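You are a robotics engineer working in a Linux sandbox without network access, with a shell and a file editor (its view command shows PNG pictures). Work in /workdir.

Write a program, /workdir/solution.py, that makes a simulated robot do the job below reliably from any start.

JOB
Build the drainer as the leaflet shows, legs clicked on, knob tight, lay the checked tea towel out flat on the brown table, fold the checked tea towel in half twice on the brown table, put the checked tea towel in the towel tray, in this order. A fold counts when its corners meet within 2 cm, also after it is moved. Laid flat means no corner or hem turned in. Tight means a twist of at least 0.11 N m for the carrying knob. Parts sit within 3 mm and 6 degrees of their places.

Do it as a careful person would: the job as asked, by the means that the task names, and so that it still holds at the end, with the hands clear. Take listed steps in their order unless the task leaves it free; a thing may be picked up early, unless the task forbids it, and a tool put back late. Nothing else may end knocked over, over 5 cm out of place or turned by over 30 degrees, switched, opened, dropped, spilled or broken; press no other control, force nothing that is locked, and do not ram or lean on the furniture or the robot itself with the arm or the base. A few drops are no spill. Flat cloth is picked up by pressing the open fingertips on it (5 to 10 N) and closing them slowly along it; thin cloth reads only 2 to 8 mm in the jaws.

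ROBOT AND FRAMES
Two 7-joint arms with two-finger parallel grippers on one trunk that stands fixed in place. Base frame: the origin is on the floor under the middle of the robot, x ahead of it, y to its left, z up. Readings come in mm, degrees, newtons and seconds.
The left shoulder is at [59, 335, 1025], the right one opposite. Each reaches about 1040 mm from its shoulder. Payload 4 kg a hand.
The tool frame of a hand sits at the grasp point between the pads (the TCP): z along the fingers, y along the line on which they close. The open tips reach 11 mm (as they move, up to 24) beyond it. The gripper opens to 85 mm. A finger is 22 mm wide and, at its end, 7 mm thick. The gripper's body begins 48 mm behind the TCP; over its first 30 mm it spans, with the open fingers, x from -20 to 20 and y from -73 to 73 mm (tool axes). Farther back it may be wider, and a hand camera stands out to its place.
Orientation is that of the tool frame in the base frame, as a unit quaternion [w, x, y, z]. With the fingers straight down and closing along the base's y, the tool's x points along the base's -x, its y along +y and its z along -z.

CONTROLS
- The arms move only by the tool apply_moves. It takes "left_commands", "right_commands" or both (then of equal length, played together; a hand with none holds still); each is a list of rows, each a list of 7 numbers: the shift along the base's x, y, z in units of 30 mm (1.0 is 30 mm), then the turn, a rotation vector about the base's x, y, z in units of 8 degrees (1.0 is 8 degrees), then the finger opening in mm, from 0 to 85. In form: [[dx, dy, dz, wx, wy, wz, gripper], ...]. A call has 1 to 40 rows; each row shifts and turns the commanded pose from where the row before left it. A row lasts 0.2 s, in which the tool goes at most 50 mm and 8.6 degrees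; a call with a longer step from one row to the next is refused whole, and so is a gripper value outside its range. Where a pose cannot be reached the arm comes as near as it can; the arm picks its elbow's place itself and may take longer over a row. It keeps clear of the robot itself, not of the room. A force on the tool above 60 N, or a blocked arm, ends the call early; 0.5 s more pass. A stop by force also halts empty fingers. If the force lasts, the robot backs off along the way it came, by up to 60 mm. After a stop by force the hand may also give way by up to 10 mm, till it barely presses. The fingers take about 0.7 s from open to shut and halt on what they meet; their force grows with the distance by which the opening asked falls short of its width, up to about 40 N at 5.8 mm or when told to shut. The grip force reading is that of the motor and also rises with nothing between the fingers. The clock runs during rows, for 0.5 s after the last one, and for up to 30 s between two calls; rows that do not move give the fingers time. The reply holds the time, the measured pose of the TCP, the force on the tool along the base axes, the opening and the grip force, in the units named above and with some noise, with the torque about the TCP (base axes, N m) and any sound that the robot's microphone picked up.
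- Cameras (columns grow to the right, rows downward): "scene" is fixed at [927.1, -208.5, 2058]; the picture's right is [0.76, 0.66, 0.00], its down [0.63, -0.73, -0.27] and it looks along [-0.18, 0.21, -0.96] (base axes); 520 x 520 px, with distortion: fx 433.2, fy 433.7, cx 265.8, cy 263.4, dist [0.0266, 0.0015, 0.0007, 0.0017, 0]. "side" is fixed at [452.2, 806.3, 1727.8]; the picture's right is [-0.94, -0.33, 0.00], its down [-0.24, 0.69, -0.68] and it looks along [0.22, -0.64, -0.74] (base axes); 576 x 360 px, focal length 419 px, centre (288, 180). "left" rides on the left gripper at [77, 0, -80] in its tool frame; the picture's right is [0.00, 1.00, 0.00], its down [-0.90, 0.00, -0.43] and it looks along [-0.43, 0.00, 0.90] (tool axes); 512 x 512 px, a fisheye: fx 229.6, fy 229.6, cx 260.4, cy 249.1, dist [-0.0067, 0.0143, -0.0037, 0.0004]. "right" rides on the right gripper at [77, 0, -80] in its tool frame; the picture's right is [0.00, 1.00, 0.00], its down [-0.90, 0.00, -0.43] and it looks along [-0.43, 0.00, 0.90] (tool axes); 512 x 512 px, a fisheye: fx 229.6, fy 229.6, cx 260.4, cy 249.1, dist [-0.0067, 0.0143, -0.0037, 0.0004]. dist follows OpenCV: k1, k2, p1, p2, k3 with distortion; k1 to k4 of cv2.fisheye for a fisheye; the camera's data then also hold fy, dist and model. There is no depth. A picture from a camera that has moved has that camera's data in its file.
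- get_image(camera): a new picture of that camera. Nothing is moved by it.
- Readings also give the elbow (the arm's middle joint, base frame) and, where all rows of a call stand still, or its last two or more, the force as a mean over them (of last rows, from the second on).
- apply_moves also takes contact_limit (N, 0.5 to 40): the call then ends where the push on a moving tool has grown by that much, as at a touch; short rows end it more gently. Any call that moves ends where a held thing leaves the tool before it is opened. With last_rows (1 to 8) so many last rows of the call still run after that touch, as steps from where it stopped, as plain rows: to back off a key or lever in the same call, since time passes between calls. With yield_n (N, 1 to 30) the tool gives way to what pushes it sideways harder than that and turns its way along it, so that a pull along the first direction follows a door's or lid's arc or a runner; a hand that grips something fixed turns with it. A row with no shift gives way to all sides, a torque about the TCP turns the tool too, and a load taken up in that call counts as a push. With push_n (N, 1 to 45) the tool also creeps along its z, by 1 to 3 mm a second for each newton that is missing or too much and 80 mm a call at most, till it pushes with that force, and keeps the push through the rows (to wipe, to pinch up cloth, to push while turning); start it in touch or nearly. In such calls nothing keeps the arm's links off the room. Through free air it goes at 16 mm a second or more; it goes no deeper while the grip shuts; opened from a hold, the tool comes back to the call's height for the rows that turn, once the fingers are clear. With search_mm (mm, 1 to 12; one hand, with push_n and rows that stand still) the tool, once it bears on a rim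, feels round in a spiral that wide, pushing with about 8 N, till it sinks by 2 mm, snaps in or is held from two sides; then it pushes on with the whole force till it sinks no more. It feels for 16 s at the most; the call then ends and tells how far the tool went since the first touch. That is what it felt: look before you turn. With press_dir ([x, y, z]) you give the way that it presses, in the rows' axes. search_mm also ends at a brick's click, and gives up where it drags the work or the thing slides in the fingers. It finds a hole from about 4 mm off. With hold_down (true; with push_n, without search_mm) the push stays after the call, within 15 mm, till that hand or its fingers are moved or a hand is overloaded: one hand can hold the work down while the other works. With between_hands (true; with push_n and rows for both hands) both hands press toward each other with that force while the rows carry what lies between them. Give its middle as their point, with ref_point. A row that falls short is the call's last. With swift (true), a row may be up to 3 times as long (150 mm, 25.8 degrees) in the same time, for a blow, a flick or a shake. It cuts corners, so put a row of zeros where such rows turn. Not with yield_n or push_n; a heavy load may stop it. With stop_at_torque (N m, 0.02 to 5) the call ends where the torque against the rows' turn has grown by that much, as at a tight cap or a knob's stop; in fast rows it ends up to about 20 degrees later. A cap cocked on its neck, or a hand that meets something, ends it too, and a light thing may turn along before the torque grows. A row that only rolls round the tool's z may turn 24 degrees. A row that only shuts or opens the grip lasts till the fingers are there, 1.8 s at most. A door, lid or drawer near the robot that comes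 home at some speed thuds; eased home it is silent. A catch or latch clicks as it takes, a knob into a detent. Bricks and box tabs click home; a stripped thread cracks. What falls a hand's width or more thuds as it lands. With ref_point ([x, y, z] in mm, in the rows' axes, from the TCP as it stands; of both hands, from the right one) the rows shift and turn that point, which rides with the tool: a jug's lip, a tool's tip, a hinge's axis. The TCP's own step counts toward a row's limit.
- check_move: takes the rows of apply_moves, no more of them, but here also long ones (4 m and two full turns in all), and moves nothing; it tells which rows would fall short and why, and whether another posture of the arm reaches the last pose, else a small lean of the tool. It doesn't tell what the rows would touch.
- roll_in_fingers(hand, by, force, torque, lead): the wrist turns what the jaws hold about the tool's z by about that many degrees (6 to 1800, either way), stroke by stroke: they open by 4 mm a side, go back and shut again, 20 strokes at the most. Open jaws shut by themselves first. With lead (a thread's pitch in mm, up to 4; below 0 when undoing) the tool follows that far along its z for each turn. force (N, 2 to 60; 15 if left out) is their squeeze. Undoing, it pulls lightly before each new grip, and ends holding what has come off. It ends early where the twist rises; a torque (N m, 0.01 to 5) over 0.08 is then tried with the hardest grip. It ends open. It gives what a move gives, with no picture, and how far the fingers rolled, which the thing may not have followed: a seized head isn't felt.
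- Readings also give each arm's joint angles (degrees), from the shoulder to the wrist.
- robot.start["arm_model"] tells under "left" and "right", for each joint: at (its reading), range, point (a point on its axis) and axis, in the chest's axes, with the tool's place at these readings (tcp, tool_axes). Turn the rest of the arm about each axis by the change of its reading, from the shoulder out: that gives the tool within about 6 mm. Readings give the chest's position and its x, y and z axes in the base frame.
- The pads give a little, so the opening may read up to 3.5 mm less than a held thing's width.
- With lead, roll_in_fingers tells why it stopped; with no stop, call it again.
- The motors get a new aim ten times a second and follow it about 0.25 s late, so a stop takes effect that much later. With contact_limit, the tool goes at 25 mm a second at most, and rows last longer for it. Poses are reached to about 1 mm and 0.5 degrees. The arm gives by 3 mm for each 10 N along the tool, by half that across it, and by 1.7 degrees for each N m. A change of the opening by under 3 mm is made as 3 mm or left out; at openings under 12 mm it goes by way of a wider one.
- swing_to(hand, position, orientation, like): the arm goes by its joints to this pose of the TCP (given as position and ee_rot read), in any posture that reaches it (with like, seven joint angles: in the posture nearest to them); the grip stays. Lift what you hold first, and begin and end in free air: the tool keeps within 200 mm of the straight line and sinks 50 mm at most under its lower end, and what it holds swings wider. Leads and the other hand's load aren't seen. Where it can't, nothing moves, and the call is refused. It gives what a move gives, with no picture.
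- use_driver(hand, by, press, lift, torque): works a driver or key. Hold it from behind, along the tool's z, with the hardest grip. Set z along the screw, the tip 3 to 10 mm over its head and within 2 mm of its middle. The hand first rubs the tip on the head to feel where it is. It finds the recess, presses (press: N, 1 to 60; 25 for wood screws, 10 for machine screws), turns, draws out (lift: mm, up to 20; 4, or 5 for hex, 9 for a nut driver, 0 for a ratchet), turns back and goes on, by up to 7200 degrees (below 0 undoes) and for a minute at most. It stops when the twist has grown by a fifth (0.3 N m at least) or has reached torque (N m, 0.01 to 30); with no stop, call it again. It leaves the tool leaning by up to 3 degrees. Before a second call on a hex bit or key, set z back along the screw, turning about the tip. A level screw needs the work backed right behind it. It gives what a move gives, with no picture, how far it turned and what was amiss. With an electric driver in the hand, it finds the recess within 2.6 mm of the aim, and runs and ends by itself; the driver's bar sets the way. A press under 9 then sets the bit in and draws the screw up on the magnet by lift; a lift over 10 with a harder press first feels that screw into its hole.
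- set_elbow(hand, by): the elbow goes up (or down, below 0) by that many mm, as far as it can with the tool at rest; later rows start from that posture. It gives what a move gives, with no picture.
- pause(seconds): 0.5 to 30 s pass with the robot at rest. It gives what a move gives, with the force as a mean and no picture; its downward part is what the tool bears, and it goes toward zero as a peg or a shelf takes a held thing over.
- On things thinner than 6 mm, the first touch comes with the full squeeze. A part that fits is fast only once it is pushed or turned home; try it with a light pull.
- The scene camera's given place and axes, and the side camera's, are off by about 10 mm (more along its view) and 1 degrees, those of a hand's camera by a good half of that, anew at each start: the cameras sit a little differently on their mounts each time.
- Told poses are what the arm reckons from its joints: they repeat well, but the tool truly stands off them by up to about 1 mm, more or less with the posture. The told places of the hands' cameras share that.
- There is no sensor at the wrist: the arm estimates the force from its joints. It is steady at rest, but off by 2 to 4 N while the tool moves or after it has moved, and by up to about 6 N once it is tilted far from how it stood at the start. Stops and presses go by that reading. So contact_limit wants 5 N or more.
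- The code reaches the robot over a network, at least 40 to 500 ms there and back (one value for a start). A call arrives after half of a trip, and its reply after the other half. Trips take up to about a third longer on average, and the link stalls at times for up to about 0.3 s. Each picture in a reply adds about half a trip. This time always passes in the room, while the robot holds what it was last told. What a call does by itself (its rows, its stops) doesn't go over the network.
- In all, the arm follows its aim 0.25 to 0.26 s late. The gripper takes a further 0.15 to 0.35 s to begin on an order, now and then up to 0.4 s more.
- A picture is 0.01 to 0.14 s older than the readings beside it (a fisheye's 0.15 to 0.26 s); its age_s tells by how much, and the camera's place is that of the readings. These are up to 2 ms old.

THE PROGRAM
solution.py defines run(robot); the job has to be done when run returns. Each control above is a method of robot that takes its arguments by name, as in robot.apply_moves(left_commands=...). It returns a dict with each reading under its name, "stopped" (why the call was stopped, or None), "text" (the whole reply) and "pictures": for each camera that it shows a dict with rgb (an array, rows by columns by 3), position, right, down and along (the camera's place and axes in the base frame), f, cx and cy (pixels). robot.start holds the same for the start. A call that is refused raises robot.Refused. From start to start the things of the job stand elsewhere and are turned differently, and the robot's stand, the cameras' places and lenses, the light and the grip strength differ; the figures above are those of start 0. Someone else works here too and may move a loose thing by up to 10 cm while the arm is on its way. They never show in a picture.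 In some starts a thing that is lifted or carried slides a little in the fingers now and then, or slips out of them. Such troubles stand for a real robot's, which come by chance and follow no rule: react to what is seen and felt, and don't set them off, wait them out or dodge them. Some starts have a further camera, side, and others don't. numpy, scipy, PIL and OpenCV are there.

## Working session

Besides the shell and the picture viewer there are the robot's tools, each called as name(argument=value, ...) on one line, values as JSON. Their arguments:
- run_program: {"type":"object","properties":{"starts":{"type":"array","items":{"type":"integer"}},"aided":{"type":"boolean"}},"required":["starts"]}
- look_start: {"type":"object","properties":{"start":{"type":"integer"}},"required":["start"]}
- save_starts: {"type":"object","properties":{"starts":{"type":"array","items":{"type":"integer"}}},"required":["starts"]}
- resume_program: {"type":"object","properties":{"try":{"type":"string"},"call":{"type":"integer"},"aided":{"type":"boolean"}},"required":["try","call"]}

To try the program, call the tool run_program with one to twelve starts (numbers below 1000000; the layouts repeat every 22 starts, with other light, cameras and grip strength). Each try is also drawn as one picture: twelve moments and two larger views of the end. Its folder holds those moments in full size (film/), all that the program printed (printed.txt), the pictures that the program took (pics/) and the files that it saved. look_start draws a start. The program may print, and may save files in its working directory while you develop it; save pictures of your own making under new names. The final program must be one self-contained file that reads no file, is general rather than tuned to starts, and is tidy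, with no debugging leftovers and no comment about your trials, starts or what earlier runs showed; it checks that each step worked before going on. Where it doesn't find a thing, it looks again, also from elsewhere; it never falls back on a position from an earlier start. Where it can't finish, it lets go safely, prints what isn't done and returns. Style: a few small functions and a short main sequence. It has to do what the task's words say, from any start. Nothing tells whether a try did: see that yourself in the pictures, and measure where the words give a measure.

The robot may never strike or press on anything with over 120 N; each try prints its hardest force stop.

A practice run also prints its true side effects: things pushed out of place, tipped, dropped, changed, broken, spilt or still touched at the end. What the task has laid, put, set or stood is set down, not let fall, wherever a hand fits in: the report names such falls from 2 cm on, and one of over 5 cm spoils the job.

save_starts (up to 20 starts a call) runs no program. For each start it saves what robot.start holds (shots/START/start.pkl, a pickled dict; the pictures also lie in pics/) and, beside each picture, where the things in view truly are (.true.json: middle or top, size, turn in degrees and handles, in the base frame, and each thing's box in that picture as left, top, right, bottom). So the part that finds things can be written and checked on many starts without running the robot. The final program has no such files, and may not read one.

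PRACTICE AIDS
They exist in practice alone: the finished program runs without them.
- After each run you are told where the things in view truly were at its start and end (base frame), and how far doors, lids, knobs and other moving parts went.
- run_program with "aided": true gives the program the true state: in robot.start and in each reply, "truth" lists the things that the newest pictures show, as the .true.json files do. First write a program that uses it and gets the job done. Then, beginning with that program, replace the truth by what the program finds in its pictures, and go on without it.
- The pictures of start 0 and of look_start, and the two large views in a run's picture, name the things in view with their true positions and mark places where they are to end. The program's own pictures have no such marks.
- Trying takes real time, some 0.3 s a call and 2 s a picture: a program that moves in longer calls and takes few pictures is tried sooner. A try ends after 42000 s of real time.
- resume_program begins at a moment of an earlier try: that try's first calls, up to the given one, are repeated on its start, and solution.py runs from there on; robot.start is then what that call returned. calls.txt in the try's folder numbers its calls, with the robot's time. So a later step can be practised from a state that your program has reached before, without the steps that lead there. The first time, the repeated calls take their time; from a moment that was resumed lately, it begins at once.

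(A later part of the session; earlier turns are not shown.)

```bash
cd /workdir && cat src/f_cloth.py
```

```text
# ---------------------------------------------------------------- seeing the towel
# A cover marks the spots of the table's plan that the towel lies on.

TOWEL = np.array([512.0, 369.0])
PLAN = grid((440, -600), (1100, 600), TABLE, 2)
SPOTS = PLAN[..., :2]
TABLE_EDGE = Slab("table's edge", "wood", lambda eye: pieces(np.linspace((0, 150, 0), (0, -150, 0), 21)), *[None] * 4)
Layout = namedtuple("Layout", "edge lane free tray")


def lay_of_the_land(arms, drainer):
    """The table's near edge, the middle of the lane between tray and drainer, where a hand has room, and the tray."""
    park(arms, "left")
    tray = calibrate(arms, "right", TRAY)
    right = placed(tray, [(x, TRAY.size[1] / 2, 0) for x in np.array([-0.5, 0.5]) * TRAY.size[0]])[:, 1].max()
    left = placed(drainer, np.array(PEGS) * 82 / 68)[:, 1].min()
    lane = min((left + right) / 2, right + 300)
    for y in (0, -60, 60):
        arms.move({"right": view_pose("right", lane + y)})
        edge, share = fit(arms.picture("right"), TABLE_EDGE, [500, lane + y, TABLE, 0, 0, 0], [0], (14, 5, 2))
        if share > 0.4:
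            free = (np.abs((PLAN - drainer[:3]) @ stance(drainer))[..., :2].max(-1) > 150) & (SPOTS[..., 1] > right + 30)
            return Layout(edge[0], lane, free & (SPOTS[..., 0] > edge[0] + 12) & (SPOTS[..., 0] < 895), tray)
    raise Unfinished("the table's edge is not to be found")


def view_pose(hand, y, x=555.0):
    return pose_of(hand, (x, y), TABLE + 256, 0, (10, 0))


def overhead(arms, hand):
    return in_reach(hand, raised(arms.aim[hand], OVER_KNOB + 10))


def park(arms, hand):
    arms.move({hand: [overhead(arms, hand), view_pose(hand, 400 * SIDE[hand], 520)]}, 85)


def survey(arms, views, height=2):
    """The towel's cover; `views` gives the y from which each hand looks."""
    for x in (555, 680, 500):
        arms.move({h: [overhead(arms, h), view_pose(h, y, x)] for h, y in views.items()}, 85)
        pics = [arms.picture(hand) for hand in views]
        first = SPOTS[..., 1] > np.mean(list(views.values()))
        red, white = (np.where(first, *(sample(p, p[tint], PLAN + [0, 0, height]) for p in (pics[0], pics[-1]))) > 0.45
                      for tint in ("red", "white"))
        body = cv2.morphologyEx(cv2.morphologyEx(np.uint8(red), cv2.MORPH_OPEN, disc(1)), cv2.MORPH_CLOSE, disc(7))
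        body = cv2.morphologyEx(body | white & cv2.dilate(body, disc(4)), cv2.MORPH_CLOSE, disc(3))
        labels = ndimage.label(ndimage.binary_fill_holes(body))[0]
        sizes = np.bincount(labels.ravel(), minlength=2)[1:]
        if sizes.max() > 1500:
            return labels == 1 + sizes.argmax()
    raise Unfinished("the towel is not to be found")


def survey_lane(arms, layout):
    return survey(arms, {hand: layout.lane + 150 * SIDE[hand] for hand in HANDS})


def heading_of(cover):
    """The bearing across the cover's longer side."""
    _, sides, angle = cv2.minAreaRect(SPOTS[cover].astype(np.float32))
    return wrap(angle + 90 * (sides[0] > sides[1]), 180)


def corners_of(cover, heading):
    """Far left, near left, near right and far right, as seen along `heading`."""
    points = SPOTS[cover]
    return np.array([points[np.argmax(points @ unit(heading + turn))] for turn in (45, 135, -135, -45)])


def excess(cover, size):
    """By how much the cover's sides exceed those of a rectangle, and the ratio of their areas."""
    corners = corners_of(cover, heading_of(cover))
    sides = np.linalg.norm(corners - np.roll(corners, 1, axis=0), axis=1)
    return sides - np.tile(size, 2), 4 * cover.sum() / np.prod(size)


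def bluntness(cover):
    """The largest share of a disc round a corner that the towel covers: a quarter if no corner is turned in."""
    return max(cover[np.linalg.norm(SPOTS - corner, axis=-1) < 28].mean() for corner in corners_of(cover, heading_of(cover)))


def lies_flat(cover, layout):
    longer, area = excess(cover, TOWEL)
    on_table = SPOTS[cover][:, 0].min() > layout.edge - 8
    return on_table and longer.min() > -22 and area > 0.955 and bluntness(cover) < 0.36


def lies_folded(cover, size):
    longer, area = excess(cover, size)
    return longer.min() > -22 and longer.max() < 16 and area > 0.9


# ---------------------------------------------------------------- handling cloth

def on_table(hand, xy, heading, lean=0.0):
    """The pose, leaning no more than it has to, in which the shut fingertips touch the table."""
    pose = pose_of(hand, xy, TABLE, heading, lean * unit(heading), heading)
    return shifted(pose, z=11 * np.sin(np.radians(np.linalg.norm(pose[4:]))))


def touch_down(arms, poses, opening):
    poses = {hand: shifted(pose, z=3 - tip_loss(opening)) for hand, pose in poses.items()}
    arms.move({h: [raised(arms.aim[h], TABLE + 60), shifted(p, z=70), shifted(p, z=22)] for h, p in poses.items()}, opening)
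    arms.move(poses, step=5, contact_limit=8)


def lift(arms, hands, height=70):
    arms.move({hand: [shifted(arms.aim[hand], z=15), shifted(arms.aim[hand], z=height)] for hand in hands}, step=30)


def let_go(arms, hands, opening):
    arms.fingers(hands, [opening])
    lift(arms, hands)


def gripping(arms):
    return [hand for hand in HANDS if arms.opening[hand] == 0 and arms.width(hand) > 0.8]


def gather(arms, poses, opening, force):
    """Press the open fingertips on the cloth, shut them slowly along it and lift a little."""
    touch_down(arms, poses, opening)
    closing = np.linspace(opening, 0, 4 + int(opening / 12))
    arms.fingers(poses, [opening] * 2 + [*closing, 0], push_n=force, press_dir=DOWN)
    arms.move({hand: shifted(arms.aim[hand], z=20) for hand in poses}, step=10)


def pinch(arms, poses, middle, opening):
    """Take hold of one layer; a hand that misses or takes a wad tries again, wider and nearer the middle."""
    for wider in (0, 8, 16):
        gather(arms, {h: shifted(p, *(wider * unit(bearing(middle - p[:2])))) for h, p in poses.items()}, opening + wider, 8)
        poses = {hand: pose for hand, pose in poses.items() if not 0.8 < arms.width(hand) < 5.5}
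        if not poses:
            return True
        arms.move({hand: shifted(arms.aim[hand], z=-15) for hand in poses})
        let_go(arms, poses, opening + wider + 8)
    return False


def press_and_slide(arms, starts, ends, opening=85):
    """Move the cloth, with all its layers, under the open fingertips."""
    touch_down(arms, starts, opening)
    spans = {hand: (ends[hand] - starts[hand]) * [1, 1, 0, 1, 0, 0] for hand in starts}
    shares = [0, 0, 0, *np.linspace(0, 1, 4 + int(max(np.abs(s).max() for s in spans.values()) / 7)), 1]
    arms.play({hand: [(arms.aim[hand] + share * span, opening) for share in shares] for hand, span in spans.items()},
              push_n=10, press_dir=DOWN)
    lift(arms, starts)


def string_out(arms, layout):
    """Put the towel back on the table with whichever hand still has it."""
    holding = gripping(arms)
    if len(holding) == 2:
        arms.fingers(["left"], [40])
    for hand in holding[-1:]:
        park(arms, HANDS[hand == "left"])
        way = [(arms.aim[hand][0] - layout.edge, -40, 400, 15), (290, -60, 400, 40), (250, 170, 15, 12)]
        arms.move({hand: [pose_of(hand, (layout.edge + x, layout.lane + y * SIDE[hand]), TABLE + z, 0, (lean, 0))
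                          for x, y, z, lean in way]}, step=30)
        let_go(arms, [hand], 40)


def carry_between(arms, layout, headings, way, width):
    """Take the towel, `width` between the hands, along rows of x from the table's edge, height and lean."""
    paths = {h: [pose_of(h, (layout.edge + x, layout.lane + SIDE[h] * width / 2), TABLE + z, headings[h], (lean, 0))
                 for x, z, lean in way] for h in HANDS}
    arms.move(paths, step=30)
    return len(gripping(arms)) == 2


def stretch(arms):
    """Draw the hands apart until the cloth is taut; gives the width to hold it at."""
    slack = TOWEL[0] - arms.aim["left"][1] + arms.aim["right"][1]
    arms.move({hand: shifted(arms.aim[hand], y=slack / 2 * SIDE[hand]) for hand in HANDS}, step=5, contact_limit=5)
    return arms.aim["left"][1] - arms.aim["right"][1] - 6


# ---------------------------------------------------------------- laying the towel out

def best_spot(cover, layout, merit, heading, margin=11):
    """The spot of most merit where both fingertips, closing across `heading`, are well on the cloth."""
    depth, across = 2 * ndimage.distance_transform_edt(cover), 10 * unit(heading + 90)
    fits = layout.free & (np.minimum(*(ndimage.shift(depth, s * across, order=1) for s in (1, -1))) >= margin)
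    if not fits.any():
        raise Unfinished("the towel lies where it cannot be pinched")
    return SPOTS[fits][np.argmax(merit[fits])]


def take_heap(arms, layout, cover):
    """Take a heap by its left tip and by the hem at its middle; gives the headings that untwist what is between."""
    heading = heading_of(cover)
    along, depth = SPOTS @ unit(heading + 90), SPOTS @ unit(heading)
    middle = (along[cover].min() + along[cover].max()) / 2
    tip = best_spot(cover, layout, along - depth, heading - 15, 7)
    hem = best_spot(cover, layout, -depth - 3 * np.abs(along - middle), heading, 8)
    return take_hold(arms, cover, on_table("left", tip, heading - 15, 20), on_table("right", hem, heading + 45, 12), 36) \
        and {"left": 0, "right": 135}


def take_corners(arms, layout, cover, side):
    """Take the two far corners (side 1) or the two near ones (side -1)."""
    heading = heading_of(cover)
    poses = [on_table(hand, best_spot(cover, layout, SPOTS @ (SIDE[hand] * unit(heading + 90) + side * unit(heading)),
                                      np.clip(heading, -40, 40)), np.clip(heading, -40, 40), 12) for hand in HANDS]
    return take_hold(arms, cover, *poses, 32) and {"left": 0, "right": 0}


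def take_hold(arms, cover, left, right, opening):
    middle, apart = SPOTS[cover].mean(0), np.linalg.norm(left[:2] - right[:2])
    if apart > 220:
        return pinch(arms, {"left": left, "right": right}, middle, opening)
    if not pinch(arms, {"left": left}, middle, 32):
        return False
    arms.move({"left": arms.aim["left"] + [0, max(10, 135 - apart), 0, 0, 0, -28]})
    return pinch(arms, {"right": right}, middle, opening)


def draw_over_table(arms, layout, headings, side):
    """Hang the towel up taut and lay it down, the held hem leading: away over the table's edge, or towards the robot."""
    width = min(340, np.linalg.norm(arms.aim["left"][:2] - arms.aim["right"][:2]) + 210)
    arms.move({hand: shifted(arms.aim[hand], y=SIDE[hand] * 30 * (width < 340), z=60) for hand in HANDS})
    if not carry_between(arms, layout, headings, [(140, 410, 20) if side > 0 else (260, 410, 35)], min(width, 300)):
        return False
    width = stretch(arms)
    hang, *way = ([(-45, 410, 10), (-45, 300, 10), (0, 210, 10), (220, 70, 15), (345, 20, 24), (378, 8, 24)] if side > 0
                  else [(400, 430, 55), (380, 380, 52), (360, 340, 48), (100, 90, 25), (5, 14, 20)])
    if len(gripping(arms)) < 2 or not carry_between(arms, layout, headings, [hang], width):
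        return False
    arms.fingers(HANDS, [0] * 2)
    if not carry_between(arms, layout, headings, way, width):
        return False
    if side > 0:
        arms.fingers(HANDS, [0] * 2, push_n=7, press_dir=DOWN)
        arms.play({h: [(shifted(arms.aim[h], y=SIDE[h] * 20 * share), 44 * share) for share in (0.2, 0.4, 0.6, 0.8, 1, 1)]
                   for h in HANDS}, push_n=7, press_dir=DOWN)
    let_go(arms, HANDS, 44 if side > 0 else 30)
    return True


def lay_flat(arms, layout):
    """Lay the towel by its near and its far corners in turn until it is flat; gives its cover."""
    side = -1
    for attempt in range(12):
        cover = survey_lane(arms, layout)
        if lies_flat(cover, layout):
            return cover
        heap = attempt == 0 and excess(cover, TOWEL)[1] < 0.24
        headings = take_heap(arms, layout, cover) if heap else take_corners(arms, layout, cover, side)
        if headings and draw_over_table(arms, layout, headings, side):
            side = -side
        else:
            string_out(arms, layout)
    raise Unfinished("the towel does not come to lie flat")


# ---------------------------------------------------------------- folding the towel

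def fold_lengthwise(arms, layout, cover):
    """Lift the flat towel by the ends of its long middle line and draw it back over the table's edge."""
    far_left, near_left, near_right, far_right = corners_of(cover, heading_of(cover))
    ends = {"left": (far_left + near_left) / 2, "right": (far_right + near_right) / 2}
    middle = (ends["left"] + ends["right"]) / 2
    inward = {hand: bearing(middle - end) for hand, end in ends.items()}
    poses = {hand: on_table(hand, ends[hand] + 13 * unit(inward[hand]), inward[hand]) for hand in HANDS}
    way = [(180, 110, 0), (120, 220, 0), (-40, 220, 0), (-40, 90, 0), (20, 45, 0), (190, 20, 0), (205, 10, 0)]
    if pinch(arms, poses, middle, 36):
        width = np.linalg.norm(arms.aim["left"][:2] - arms.aim["right"][:2])
        if carry_between(arms, layout, {hand: -90 * SIDE[hand] for hand in HANDS}, way, width):
            let_go(arms, HANDS, 16)
    string_out(arms, layout)


def middle_line(cover):
    """The near and the far end of the line that halves a strip, and that line's bearing."""
    corners = corners_of(cover, heading_of(cover))
    heading = bearing(corners[0] + corners[1] - corners[2] - corners[3]) - 90
    offsets = SPOTS[cover] - corners.mean(0)
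    depths = offsets[np.abs(offsets @ unit(heading + 90)) < 8] @ unit(heading)
    return *(corners.mean(0) + depth * unit(heading) for depth in (depths.min(), depths.max())), heading


def lift_strip(arms, layout, cover):
    """Crease both layers of the strip at its folded edge, then take it by its middle; False if a layer stays behind."""
    near, far, heading = middle_line(cover)
    arms.move({"left": view_pose("left", layout.lane + 290)})
    for xy, opening in ((far - 22 * unit(heading), 50), ((near + far) / 2, 76)):
        if gripping(arms):
            arms.move({"right": shifted(arms.aim["right"], z=-12)})
            arms.fingers(["right"], [20])
        gather(arms, {"right": on_table("right", xy, heading)}, opening, 12)
    arms.move({"right": raised(arms.aim["right"], TABLE + 110)}, step=20)
    left_end = (SPOTS[survey(arms, {"left": layout.lane + 290})] - near) @ unit(heading + 90)
    return gripping(arms) and left_end.max() < 170


def smooth_strip(arms, layout):
    """Put a lifted strip back and stroke it out to its length."""
    pose = arms.aim["right"].copy()
    arms.move({"right": shifted(pose, z=TABLE + 25 - pose[2])}, step=20)
    let_go(arms, ["right"], 40)
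    starts, ends = ({h: on_table(h, pose[:2] + [0, y * SIDE[h]], -90 * SIDE[h]) for h in HANDS} for y in (115, 235))
    press_and_slide(arms, starts, ends, 70)


def fold_across(arms, layout, cover):
    """Hang the strip from its middle, turn it a quarter round and draw it back over the table's edge."""
    for _ in range(3):
        if lift_strip(arms, layout, cover):
            break
        smooth_strip(arms, layout)
        cover = survey_lane(arms, layout)
    else:
        return
    way = [pose_of("right", (layout.edge + x, layout.lane - 40), TABLE + z, 90, towards=0)
           for x, z in ((-40, 280), (-40, 130), (30, 60), (225, 25), (245, 13))]
    arms.move({"right": [shifted(raised(arms.aim["right"], TABLE + 280), x=-25), way[0]]}, step=30, turn=6)
    arms.fingers(["right"], [0] * 2)
    arms.move({"right": way[1:]}, step=25)
    arms.fingers(["right"], [22])
    arms.move({"right": [shifted(way[-1], z=18), shifted(way[-1], x=40, z=26) + [0, 0, 0, 0, 7, 0]]}, step=15)


def fold_twice(arms, layout):
    for _ in range(3):
        fold_lengthwise(arms, layout, lay_flat(arms, layout))
        cover = survey_lane(arms, layout)
        if lies_folded(cover, TOWEL / [1, 2]):
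            fold_across(arms, layout, cover)
            if lies_folded(survey(arms, {"right": layout.lane - 40}, 6), TOWEL / 2):
                return
    raise Unfinished("the folds do not come out even")


# ---------------------------------------------------------------- putting the towel away

def shove(arms, view, goal, heading, slack, height):
    """Slide and turn the folded towel until its middle is at `goal` and its length along `heading`; gives its corners."""
    for _ in range(4):
        cover = survey(arms, {"right": view}, height)
        turn = wrap(heading - heading_of(cover) - 90, 180)
        corners = corners_of(cover, heading - turn)
        if np.all(np.abs([*(corners.mean(0) - goal), turn]) < slack):
            return corners
        start, end = (on_table("right", xy, share * turn) for xy, share in ((corners.mean(0), -0.5), (goal, 0.5)))
        press_and_slide(arms, {"right": shifted(start, z=height)}, {"right": end})
    raise Unfinished("the folded towel does not slide into place")


def grip_overhang(arms, layout, y):
    """Take the part of the towel that juts over the table's edge by its faces."""
    slant = np.radians(75)

    def pose(opening, back=0, up=0):
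        x = layout.edge - 4 + tip_loss(opening) * np.sin(slant) + opening / 2 * np.cos(slant) - back
        return pose_of("right", (x, y), TABLE + 4 + up, 90, (np.degrees(slant), 0))

    arms.move({"right": [pose(85, 30, 120), pose(85, 85), pose(85, 40, -5), pose(85, 0, -5)]}, 85)
    arms.play({"right": [(pose(opening), opening) for opening in (70, 55, 40, 25, 10, 0, 0)]})


def put_in_tray(arms, layout):
    """Clamp the folded towel where its four corners lie, hang it over the tray and lay it in."""
    half, tray = TOWEL / 4, layout.tray
    park(arms, "left")
    corner = shove(arms, -20, np.array([layout.edge - 28 + half[0], -20]), 0, (6, 20, 4), 6)[2]
    grip_overhang(arms, layout, corner[1] + 28)
    way = [pose_of("right", (x, y), TABLE + z, 90, (lean, 0))
           for x, y, z, lean in ((520, corner[1] + 28, 60, 68), (600, corner[1] + 28, 210, 45), (700, -150, 350, 40))]
    way += [pose_of("right", placed(tray, (x, 28 - half[1], 0))[:2], TABLE + z, tray[3] + 90, lean * unit(tray[3]))
            for x, z, lean in ((155, 350, 45), (150, 295, 45), (100, 220, 42), (-55, 55, 30), (-105, 18, 24))]
    arms.move({"right": way[:4]}, step=30)
    arms.fingers(["right"], [0] * 2)
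    arms.move({"right": way[4:]}, step=25)
    let_go(arms, ["right"], 26)
    shove(arms, tray[1], tray[:2], tray[3], (20, 18, 6), 10)
```

```bash
cd /workdir && for f in dev/trace.py dev/clear.py dev/ctrace.py dev/exp6.py dev/exp7.py dev/fake.py mk.sh lg.sh cl.sh scratch/t.py scratch/tc.py scratch/sv.py; do echo "=== $f"; cat $f; done
```

```text
=== dev/trace.py


# ---------------------------------------------------------------- DEV ONLY
import functools, json, traceback
LOG = open("log.txt", "w"); DEPTH = [0]; STATE = {'pics': 0, 'truth': {}}
def fmt(x):
    if isinstance(x, (Part, Slab)): return x.name
    if isinstance(x, Layout): return 'L(%.1f,%.1f,%s)' % (x.edge, x.lane, fmt(x.tray)) if not STATE.get('sv') else ''
    if isinstance(x, np.ndarray): return str(np.round(x, 1).tolist()).replace(' ', '') if x.size < 30 else '<%d>' % x.size
    if isinstance(x, (float, np.floating)): return '%.2f' % x
    if isinstance(x, (tuple, list)): return '(' + ','.join(map(fmt, x)) + ')'
    if isinstance(x, dict): return '{' + ','.join('%s:%s' % (k, fmt(v)) for k, v in x.items()) + '}' if 'rgb' not in x else 'pic'
    return '' if isinstance(x, Arms) else str(x)
def log(*a): print(' ' * DEPTH[0] + ' '.join(map(fmt, a)), file=LOG, flush=True)
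def traced(name):
    f = globals()[name]
    @functools.wraps(f)
    def g(*a, **k):
        log('>', name, *a, k or ''); DEPTH[0] += 1
        try: r = f(*a, **k)
        finally: DEPTH[0] -= 1
        if r is not None: log('<', name, r)
        return r
    globals()[name] = g
def valued(name):
    f = globals()[name]
    def g(*a, **k):
        r = f(*a, **k); log('=', name, r); return r
    globals()[name] = g
class Spy:
    def __init__(s, robot): s.r = robot; s.start = robot.start; s.Refused = robot.Refused; s.n = 0; s.t = 0
    def __getattr__(s, name):
        def call(**k):
            if s.t > STATE.get('cap', 1e9): raise TimeoutError('cap')
            r = getattr(s.r, name)(**k); s.n += 1; s.t = r.get('time') or s.t
            if name == 'get_image':
                STATE['pics'] += 1; T = r.get('truth') or []
                log('#%d' % s.n, 'pic', STATE['pics'], k['camera'])
                for t in T:
                    if 'own_corners' in t and STATE.get('cloth'): log('   towel', np.int32(t['own_corners']).tolist(), 'top', t['top_z'], str(t.get('lies_open')))
                json.dump(T, open('truth%03d.json' % STATE['pics'], 'w'))
            elif name != 'pause':
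                extra = [l[:110] for l in r['text'].split('\n') if l and not l.startswith(('time', 'left_', 'right_', 'chest', 'stopped', '(left joints', '(right joints'))]
                opts = {a: b for a, b in k.items() if 'commands' not in a}
                for h in HANDS:
                    if h + '_commands' in k or k.get('hand') == h:
                        log('#%d' % s.n, '%.0fs' % s.t, h[0], np.array(r[h + '_position']), 'w', '%.1f/%.0f' % (r[h + '_width'], r[h + '_finger_force']), 'F', np.array(r[h + '_contact_force']), opts or '', (r['stopped'] or '')[:130].replace('the force on the tool changed by as much as was asked; the commanded pose now lies on the row', 'TOUCH'), extra or '')
            return r
        return call
def guarded(robot, body):
    robot = Spy(robot)
    try: body(Arms(robot))
    except Unfinished as e: print('UNFINISHED', e); log('UNFINISHED', e)
    except Exception as e: print('ERROR', repr(e)[:150]); log(traceback.format_exc())
    print('t', robot.t)
=== dev/clear.py
def truth(A, cam='scene'): return A.robot.get_image(camera=cam)['truth']
BASES = [(610,358),(622,393),(617,394),(618,369),(598,336),(610,387),(621,420),(601,355),(610,360),(615,342),(613,371),(612,368),(621,352),(627,373),(608,363),(622,400),(618,418),(616,348),(614,362),(614,406),(614,421),(614,411)]
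def layout_no(robot):
    b = [t for t in robot.start['truth'] if t['name'] == 'drainer base'][0]['centre'][:2]
    return int(np.argmin(np.linalg.norm(np.array(BASES) - b, axis=1)))
def clear_table(A):
    names = ('cutlery cup', 'drainer leg', 'carrying knob', 'marker ring')
    home = {h: pose_of(h, (474, 230 * SIDE[h]), 936, 0, (10, 0)) for h in HANDS}
    A.move(home, swift=True, step=100, turn=24)
    def job(h, t):
        x, y, _ = t['centre']
        az = bearing(np.array([x - 59, y - 335 * SIDE[h]])); lean = max(0, (np.hypot(x - 59, y - 335 * SIDE[h]) - 660) / 5)
        z = {98: 822, 66: 790, 9: 743}[int(max(t['size'][2], 9))] if t.get('tilt', 0) < 30 else 743; w = min(85, t['size'][0] + 18)
        g = pose_of(h, (x, y), z, az * (lean > 0), unit(az) * lean); up = shifted(g, z=861 - g[2] + (45 if z > 800 else 0))
        out = up.copy(); out[0] = 430; out[1] = SIDE[h] * max(y * SIDE[h], 110)
        a = A.aim[h]
        tr = [(a + (up - a) * s, w) for s in (.25, .5, .75, 1)] + [(up + (g - up) * s, w) for s in (.4, .8, 1, 1)] + [(g, 0)] * 3 + [(g + (up - g) * s, 0) for s in (.5, 1)]
        return tr + [(up + (out - up) * s, 0) for s in (.33, .66, 1, 1)] + [(out, w + 5)]
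    T = [t for t in A.robot.start['truth'] if t['name'] in names]
    for sweep in range(3):
        for group in ([t for t in T if t['name'] == names[0]], [t for t in T if t['name'] != names[0]]):
            group.sort(key=lambda t: -t['centre'][1])
            while group:
                a = group.pop(0); far = [t for t in group if a['centre'][1] - t['centre'][1] > 175 and t['centre'][1] < 90 and a['centre'][1] > -60]
                if far:
                    group.remove(far[0]); A.play({'left': job('left', a), 'right': job('right', far[0])}, swift=True)
                else:
                    h = 'left' if a['centre'][1] > 20 else 'right'; o = 'right' if h == 'left' else 'left'; tr = job(h, a); b = A.aim[o].copy()
                    A.play({h: tr, o: [(b + (home[o] - b) * min(1, (i + 1) / 3), A.opening[o]) for i in range(len(tr))]}, swift=True)
        T = [t for t in truth(A) if t['name'] in names and t['centre'][2] > 735 and t['centre'][0] > 495]
        log('left over', A.reply['time'], [(t['name'], t['centre']) for t in T])
        if not T: break
=== dev/ctrace.py
for n in 'lay_of_the_land pinch press_and_slide string_out take_heap take_corners draw_over_table lay_flat fold_lengthwise lift_strip smooth_strip fold_across shove grip_overhang put_in_tray'.split(): traced(n)
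for n in 'best_spot stretch middle_line lies_flat lies_folded'.split(): valued(n)
def towel_truth(A, tag):
    for cam in ('scene', 'left', 'right'):
        for t in A.robot.get_image(camera=cam).get('truth') or []:
            if 'own_corners' in t:
                E = np.array(t['own_corners'], float); STATE['E'] = E
                log('TRUE', tag, np.int32(E).tolist(), 'top', int(t['top_z']), 'open', str(t['lies_open']), 'gaps', np.int32([np.linalg.norm(E[i] - E[j]) for i in range(4) for j in range(i)]).tolist()); return E
_survey = survey
def survey(arms, views, height=2):
    c = _survey(arms, views, height); STATE['sv'] = STATE.get('sv', 0) + 1; np.savez_compressed('cover%02d.npz' % STATE['sv'], c=c)
    h = heading_of(c); K = corners_of(c, h)
    log('SURVEY', STATE['sv'], 'pic', STATE['pics'], 'head', h, np.int32(K).tolist(), 'sides', np.int32(np.linalg.norm(K - np.roll(K, 1, 0), axis=1)).tolist(), 'area %.3f' % excess(c, TOWEL)[1], 'blunt', bluntness(c), 'ymax', SPOTS[c][:, 1].max())
    towel_truth(arms, 'survey'); return c
def after(name):
    f = globals()[name]
    def g(arms, *a, **k):
        r = f(arms, *a, **k); towel_truth(arms, name); return r
    globals()[name] = g
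for n in 'gather carry_between grip_overhang'.split(): after(n)
_fingers = Arms.fingers
def fingers(self, hands, openings, **k):
    r = _fingers(self, hands, openings, **k)
    if list(openings) == [0, 0] and not k and len(hands) == 1: towel_truth(self, 'hang')
    return r
Arms.fingers = fingers
=== dev/exp6.py
for n in 'locate calibrate find_part set_aside pick_up put_on height_at click_leg_on put_plate_on screw_knob_on'.split(): traced(n)
for n in 'fit_mount lying grasp_pose lower carrying'.split(): valued(n)
_fit = fit
def fit(pic, thing, place, free, reaches):
    r = _fit(pic, thing, place, free, reaches)
    if reaches != (3, 2): log('= fit', thing, np.array(place, float), r, contrast(pic, thing, r[0][:3]) if isinstance(thing, Part) else '')
    return r
_standing = standing
def standing(pic):
    r = _standing(pic); log('= standing', [(k, p[:2]) for k, p in r]); return r
def run(robot):
    def body(arms):
        build_drainer(arms)
        calibrate(arms, 'right', TRAY)
    guarded(robot, body)
=== dev/exp7.py
def run(robot):
    k = layout_no(robot); STATE['cap'] = 560
    def body(arms):
        clear_table(arms)
        base = calibrate(arms, 'left', BASE)
        layout = lay_of_the_land(arms, base)
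        if k in (3, 13, 16):
            f = globals()['lift_strip']
            def once(*a):
                globals()['lift_strip'] = f; f(*a); log('FORCED UNDO'); return False
            globals()['lift_strip'] = once
        fold_twice(arms, layout)
        put_in_tray(arms, layout)
        print('done')
    guarded(robot, body)
=== dev/fake.py
"""kinematic stand-in robot to catch syntax/limit errors before a real run"""
import pickle, json, numpy as np, copy
from scipy.spatial.transform import Rotation as Rot
class Fake:
    class Refused(Exception): pass
    def __init__(s,n,hook=None):
        s.start=pickle.load(open(f'/workdir/shots/{n}/start.pkl','rb')); s.start['truth']=json.load(open(f'/workdir/shots/{n}/pics/000_scene.true.json'))['things']
        s.st={k:v for k,v in s.start.items() if k!='pictures'}; s.st['pictures']={}; s.hook=hook; s.worst=0
    def apply_moves(s,**k):
        st=s.st=copy.deepcopy(s.st); n=0
        for h,sg in(('left',1),('right',-1)):
            rows=k.get(h+'_commands')
            if not rows: continue
            assert len(rows)<=40; n=len(rows)
            p=np.array(st[h+'_position']); q=st[h+'_ee_rot']; R=Rot.from_quat([*q[1:],q[0]]); m=3 if k.get('swift') else 1
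            for r in rows:
                r=np.array(r); w=r[3:6]*8
                pure=np.linalg.norm(r[:3])<1e-6 and np.linalg.norm(np.cross(w,R.apply([0,0,1])))<0.3
                assert np.linalg.norm(r[:3])*30<=50*m and np.linalg.norm(w)<=max(8.6*m,24*pure) and 0<=r[6]<=85,(h,r)
                p=p+r[:3]*30; R=Rot.from_rotvec(w,degrees=True)*R
                st[h+'_joint angles'][6]+=sg*(w@R.apply([0,0,1]))
                d=np.linalg.norm(p-R.apply([0,0,309.5])-[59,335*sg,1025])
                if d>725 or d<262: print('  far',h,p.round(),round(d),'t',round(st['time'],1))
            q=R.as_quat(); st[h+'_position']=list(p); st[h+'_ee_rot']=[q[3],*q[:3]]; st[h+'_width']=max(rows[-1][6],2)
        st['time']+=n*.2+.8; return st
    def get_image(s,camera):
        if s.hook: s.hook(s)
        return dict(pictures={camera:s.start['pictures'][camera]},truth=s.st['truth'],stopped=None,text='')
    def set_elbow(s,**k): return s.st
=== mk.sh
cd /workdir; cat src/[a-y]_*.py "$@" > solution.py; python3 -m py_compile solution.py && wc -l solution.py
=== lg.sh
# lg.sh RUN START [from] [to]
grep -v "^ *towel ((788\| pic [0-9]" /workdir/runs/$1_start$2/log.txt | sed -E "s/\((left|right) joints allow[^)]*\)?//; s/\((left|right) j[^)]*$//; s/stopped in row [0-9]+ \((left|right) hand\)://; s/; the commanded pose is now the measured one//; s/,0.0,0.0\]/]/g; s/\.0([],])/\1/g; s/ +$//"
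=== cl.sh
# cl.sh RUN START : compact cloth log
python3 - $1 $2 <<'P'
import re,sys
out=[]
for l in open(f'/workdir/runs/{sys.argv[1]}_start{sys.argv[2]}/log.txt'):
    l=l.strip()
    if m:=re.match(r'SURVEY (\d+).* sides (\S+) area (\S+) blunt (\S+)',l): out.append(f'\nS{m[1]} {m[2]} a{m[3]} b{m[4]}')
    elif m:=re.match(r'TRUE survey (\S+) top (\d+) open (\S+) gaps (\S+)',l): out.append(f'T{re.sub(r",74[0-5][)]",")",m[1])[1:-1] if len(sys.argv)<0 else ""} top{m[2]} o{m[3]} g{m[4]}')
    elif m:=re.match(r'TRUE hang.* gaps (\S+)',l): out.append('hang'+m[1])
    elif m:=re.match(r'> (take_heap|take_corners|smooth_strip|fold_lengthwise|lift_strip|grip_overhang|press_and_slide).*?(-?1)?$',l): out.append('|'+m[1].split('_')[m[1][0]=='t']+(m[2] or ''))
    elif m:=re.match(r'= stretch (\d+)',l): out.append('str'+m[1])
    elif m:=re.match(r'< (draw_over_table|lift_strip|pinch) (False|\(\))',l): out.append(m[1][:5]+'-FAIL')
    elif m:=re.match(r'#\d+ (\d+)s ([lr]) \[(\d+)\S*?,(-?\d+).* w (\S+) F.*push_n:(8|12)',l): out.append(f'{m[2]}({m[3]},{m[4]})')
    elif re.search('FORCED|UNFIN|Error|out of reach|overload|above 60',l): out.append('!!'+(l[:8]+l[l.find('out of reach')-11:][:60] if 'reach' in l else l[:60]))
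print(' '.join(out))
P
=== scratch/t.py
import sys; sys.path[:0]=['/workdir','/workdir/dev']
import solution as S, fake, numpy as np, json
class F(fake.Fake):
    def tip(s,h='left'):
        q=s.st[h+'_ee_rot']; R=S.Rotation.from_quat([*q[1:],q[0]]); return np.array(s.st[h+'_position'])+R.apply([0,0,24]),R
    def apply_moves(s,**k):
        st=super().apply_moves(**k); st['text']='heard: snap' if 'push_n' in k else ''; st['stopped']=None
        if 'contact_limit' in k: st['left_position'][2]+=10; st['stopped']='touch'
        if 'left_commands' in k:
            p,_=s.tip()
            if k['left_commands'][-1][6]==0:
                if s.held is None:
                    s.held=next((t for t in s.T if np.linalg.norm(t[1][:2]-p[:2])<9 and p[2]<740+t[0].height and t[1][2]<745),None)
                    if np.linalg.norm(s.plate[:2]-p[:2])<5 and p[2]<760: s.held=[S.Part('p',0,0,11,0,0,0),s.plate]
                if s.held: st['left_width']=2*s.held[0].radius
            elif s.held: s.held[1][:2]=p[:2]; s.held=None
        return st
    def pause(s,**k): s.st['time']+=1; return s.st
    def roll_in_fingers(s,**k): s.held[1][:2]=s.tip()[0][:2]; s.held=None; return dict(s.st,stopped='torque',left_width=41)
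    def get_image(s,camera):
        p,R=s.tip(camera); return dict(pictures={camera:dict(s.start['pictures'][camera],position=p+R.apply([77,0,-104]))},truth=[],stopped=None,text='')
K={'drainer leg':S.LEG,'carrying knob':S.KNOB,'cutlery cup':S.CUP,'marker ring':S.RING}
for n in map(int,sys.argv[1:]):
    r=F(n); T=r.start['truth']; r.held=None
    r.T=[[K[t['name']],np.array([*t['centre'][:2],740.,0,0,0])] for t in T if t['name'] in K]
    g=lambda nm,z:[np.array([*t['centre'][:2],z,S.wrap(t['yaw'],90),0,0.]) for t in T if t['name']==nm][0]
    r.plate=g('hole plate',746); base=g('drainer base',756)
    S.tints=lambda p:{}; S.contrast=lambda *a:1; S.fit_mount=lambda *a:(np.zeros(6),1)
    S.standing=lambda pic:[(k,p.copy()) for k,p in r.T if np.linalg.norm(p[:2]-pic['position'][:2])<270]
    S.lying=lambda pic,sl:np.r_[{'base':base,'plate':r.plate,'tray':np.array([695,-420,0,0.])}[sl.name][:2],sl.top,0 if sl is S.TRAY else base[3] if sl is not S.PLATE else r.plate[3],0,0]
    S.fit=lambda pic,th,pl,*a:(np.array(pl,float),1)
    print(n,end=' '); S.run(r)
=== scratch/tc.py
import sys; sys.path[:0]=['/workdir','/workdir/dev']
import solution as S, fake, numpy as np, json, pickle, cv2
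class F(fake.Fake):
    def apply_moves(s,**k):
        if k.get('contact_limit')==5:
            k={a:(b[:max(1,len(b)*55//100)] if 'commands' in a else b) for a,b in k.items()}; st=super().apply_moves(**k); st['stopped']='touch'; st['text']=''; return st
        st=super().apply_moves(**k); st['text']=''; st['stopped']=None; return st
    def pause(s,**k): s.st['time']+=1; return s.st
    def get_image(s,camera): return dict(pictures={camera:s.start['pictures'][camera]},truth=[],stopped=None,text='')
def rect(c,size,h):
    d=S.SPOTS-c; return (np.abs(d@S.unit(h))<size[0]/2)&(np.abs(d@S.unit(h+90))<size[1]/2)
seq=[rect((820,-20),(110,300),-5),rect((670,-20),(360,480),3),rect((700,-20),(370,512),2),rect((625,-20),(186,512),0),rect((625,-20),(186,280),0),rect((650,-60),(258,186),4),rect((650,-60),(258,186),4),rect((600,-20),(258,186),0),rect((700,-400),(258,186),10),rect((695,-420),(258,186),0)]
def sv(arms,views,height=2):
    arms.move({h:[S.overhead(arms,h),S.view_pose(h,y)] for h,y in views.items()},85); return seq.pop(0)
S._survey=sv; S.clear_table=lambda a:None
S.calibrate=lambda a,h,sl:np.array([695,-420,770,0,0,0.]) if h=='right' else np.array([610,358,756,20,0,0.])
S.fit=lambda pic,th,pl,*a:(np.array(pl,float),1)
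S.run(F(int(sys.argv[1])))
=== scratch/sv.py
exec(open('/workdir/scratch/c0.py').read())
import sys
def surveys(run,s):
    fs=sorted(x for x in glob.glob(f'/workdir/runs/{run}_start{s}/pics/*.png') if '/000_' not in x)
    L=open(f'/workdir/runs/{run}_start{s}/log.txt').read()
    cams=dict((int(a),b) for a,b in re.findall(r'pic (\d+) (left|right|scene)',L))
    out={}
    for n,p in re.findall(r'SURVEY (\d+) pic (\d+)',L):
        p=int(p); idx=[p-1,p] if cams[p]=='right' and cams.get(p-1)=='left' and cams.get(p-2)!='zz' else [p]
        ps=[cam.load(fs[i-1]) for i in idx]
        if len(ps)==2 and np.linalg.norm(ps[0]['position']-ps[1]['position'])>330: ps=ps[1:]
        out[int(n)]=ps
    return out
def sheet(items,cols=4,s=1.6,lo=(450,-330),hi=(960,310),name='m'):
    ims=[]
    for tag,ps in items:
        im=pv(ps,s=s,lo=lo,hi=hi).copy(); cv2.putText(im,tag,(4,14),0,.5,(255,255,0),1); ims.append(im)
    while len(ims)%cols: ims.append(ims[0]*0)
    cv2.imwrite(f'/workdir/v/{name}.png',np.vstack([np.hstack(ims[i:i+cols]) for i in range(0,len(ims),cols)])[...,::-1])
if __name__=='__main__':
    items=[]
    for a in sys.argv[2:]:
        s,*ns=a.split(':'); S=surveys(sys.argv[1],s)
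        items+=[(f'{s}:{n}',S[n]) for n in (map(int,ns[0].split(',')) if ns else S)]
    sheet(items)
```

```bash
cd /workdir; ls runs | tail -40
```

```text
011_start14
011_start15
011_start16
011_start19
011_start2
011_start3
011_start5
011_start6
012_start0
013_start19
014_start19
015_start19
016_start19
017_start19
018_start19
019_start19
020_start100
020_start101
020_start102
020_start103
020_start104
020_start105
020_start106
020_start107
020_start108
020_start109
020_start110
020_start111
021_start132
021_start133
021_start134
021_start135
021_start136
021_start137
021_start138
021_start145
021_start146
021_start147
021_start148
021_start151
```

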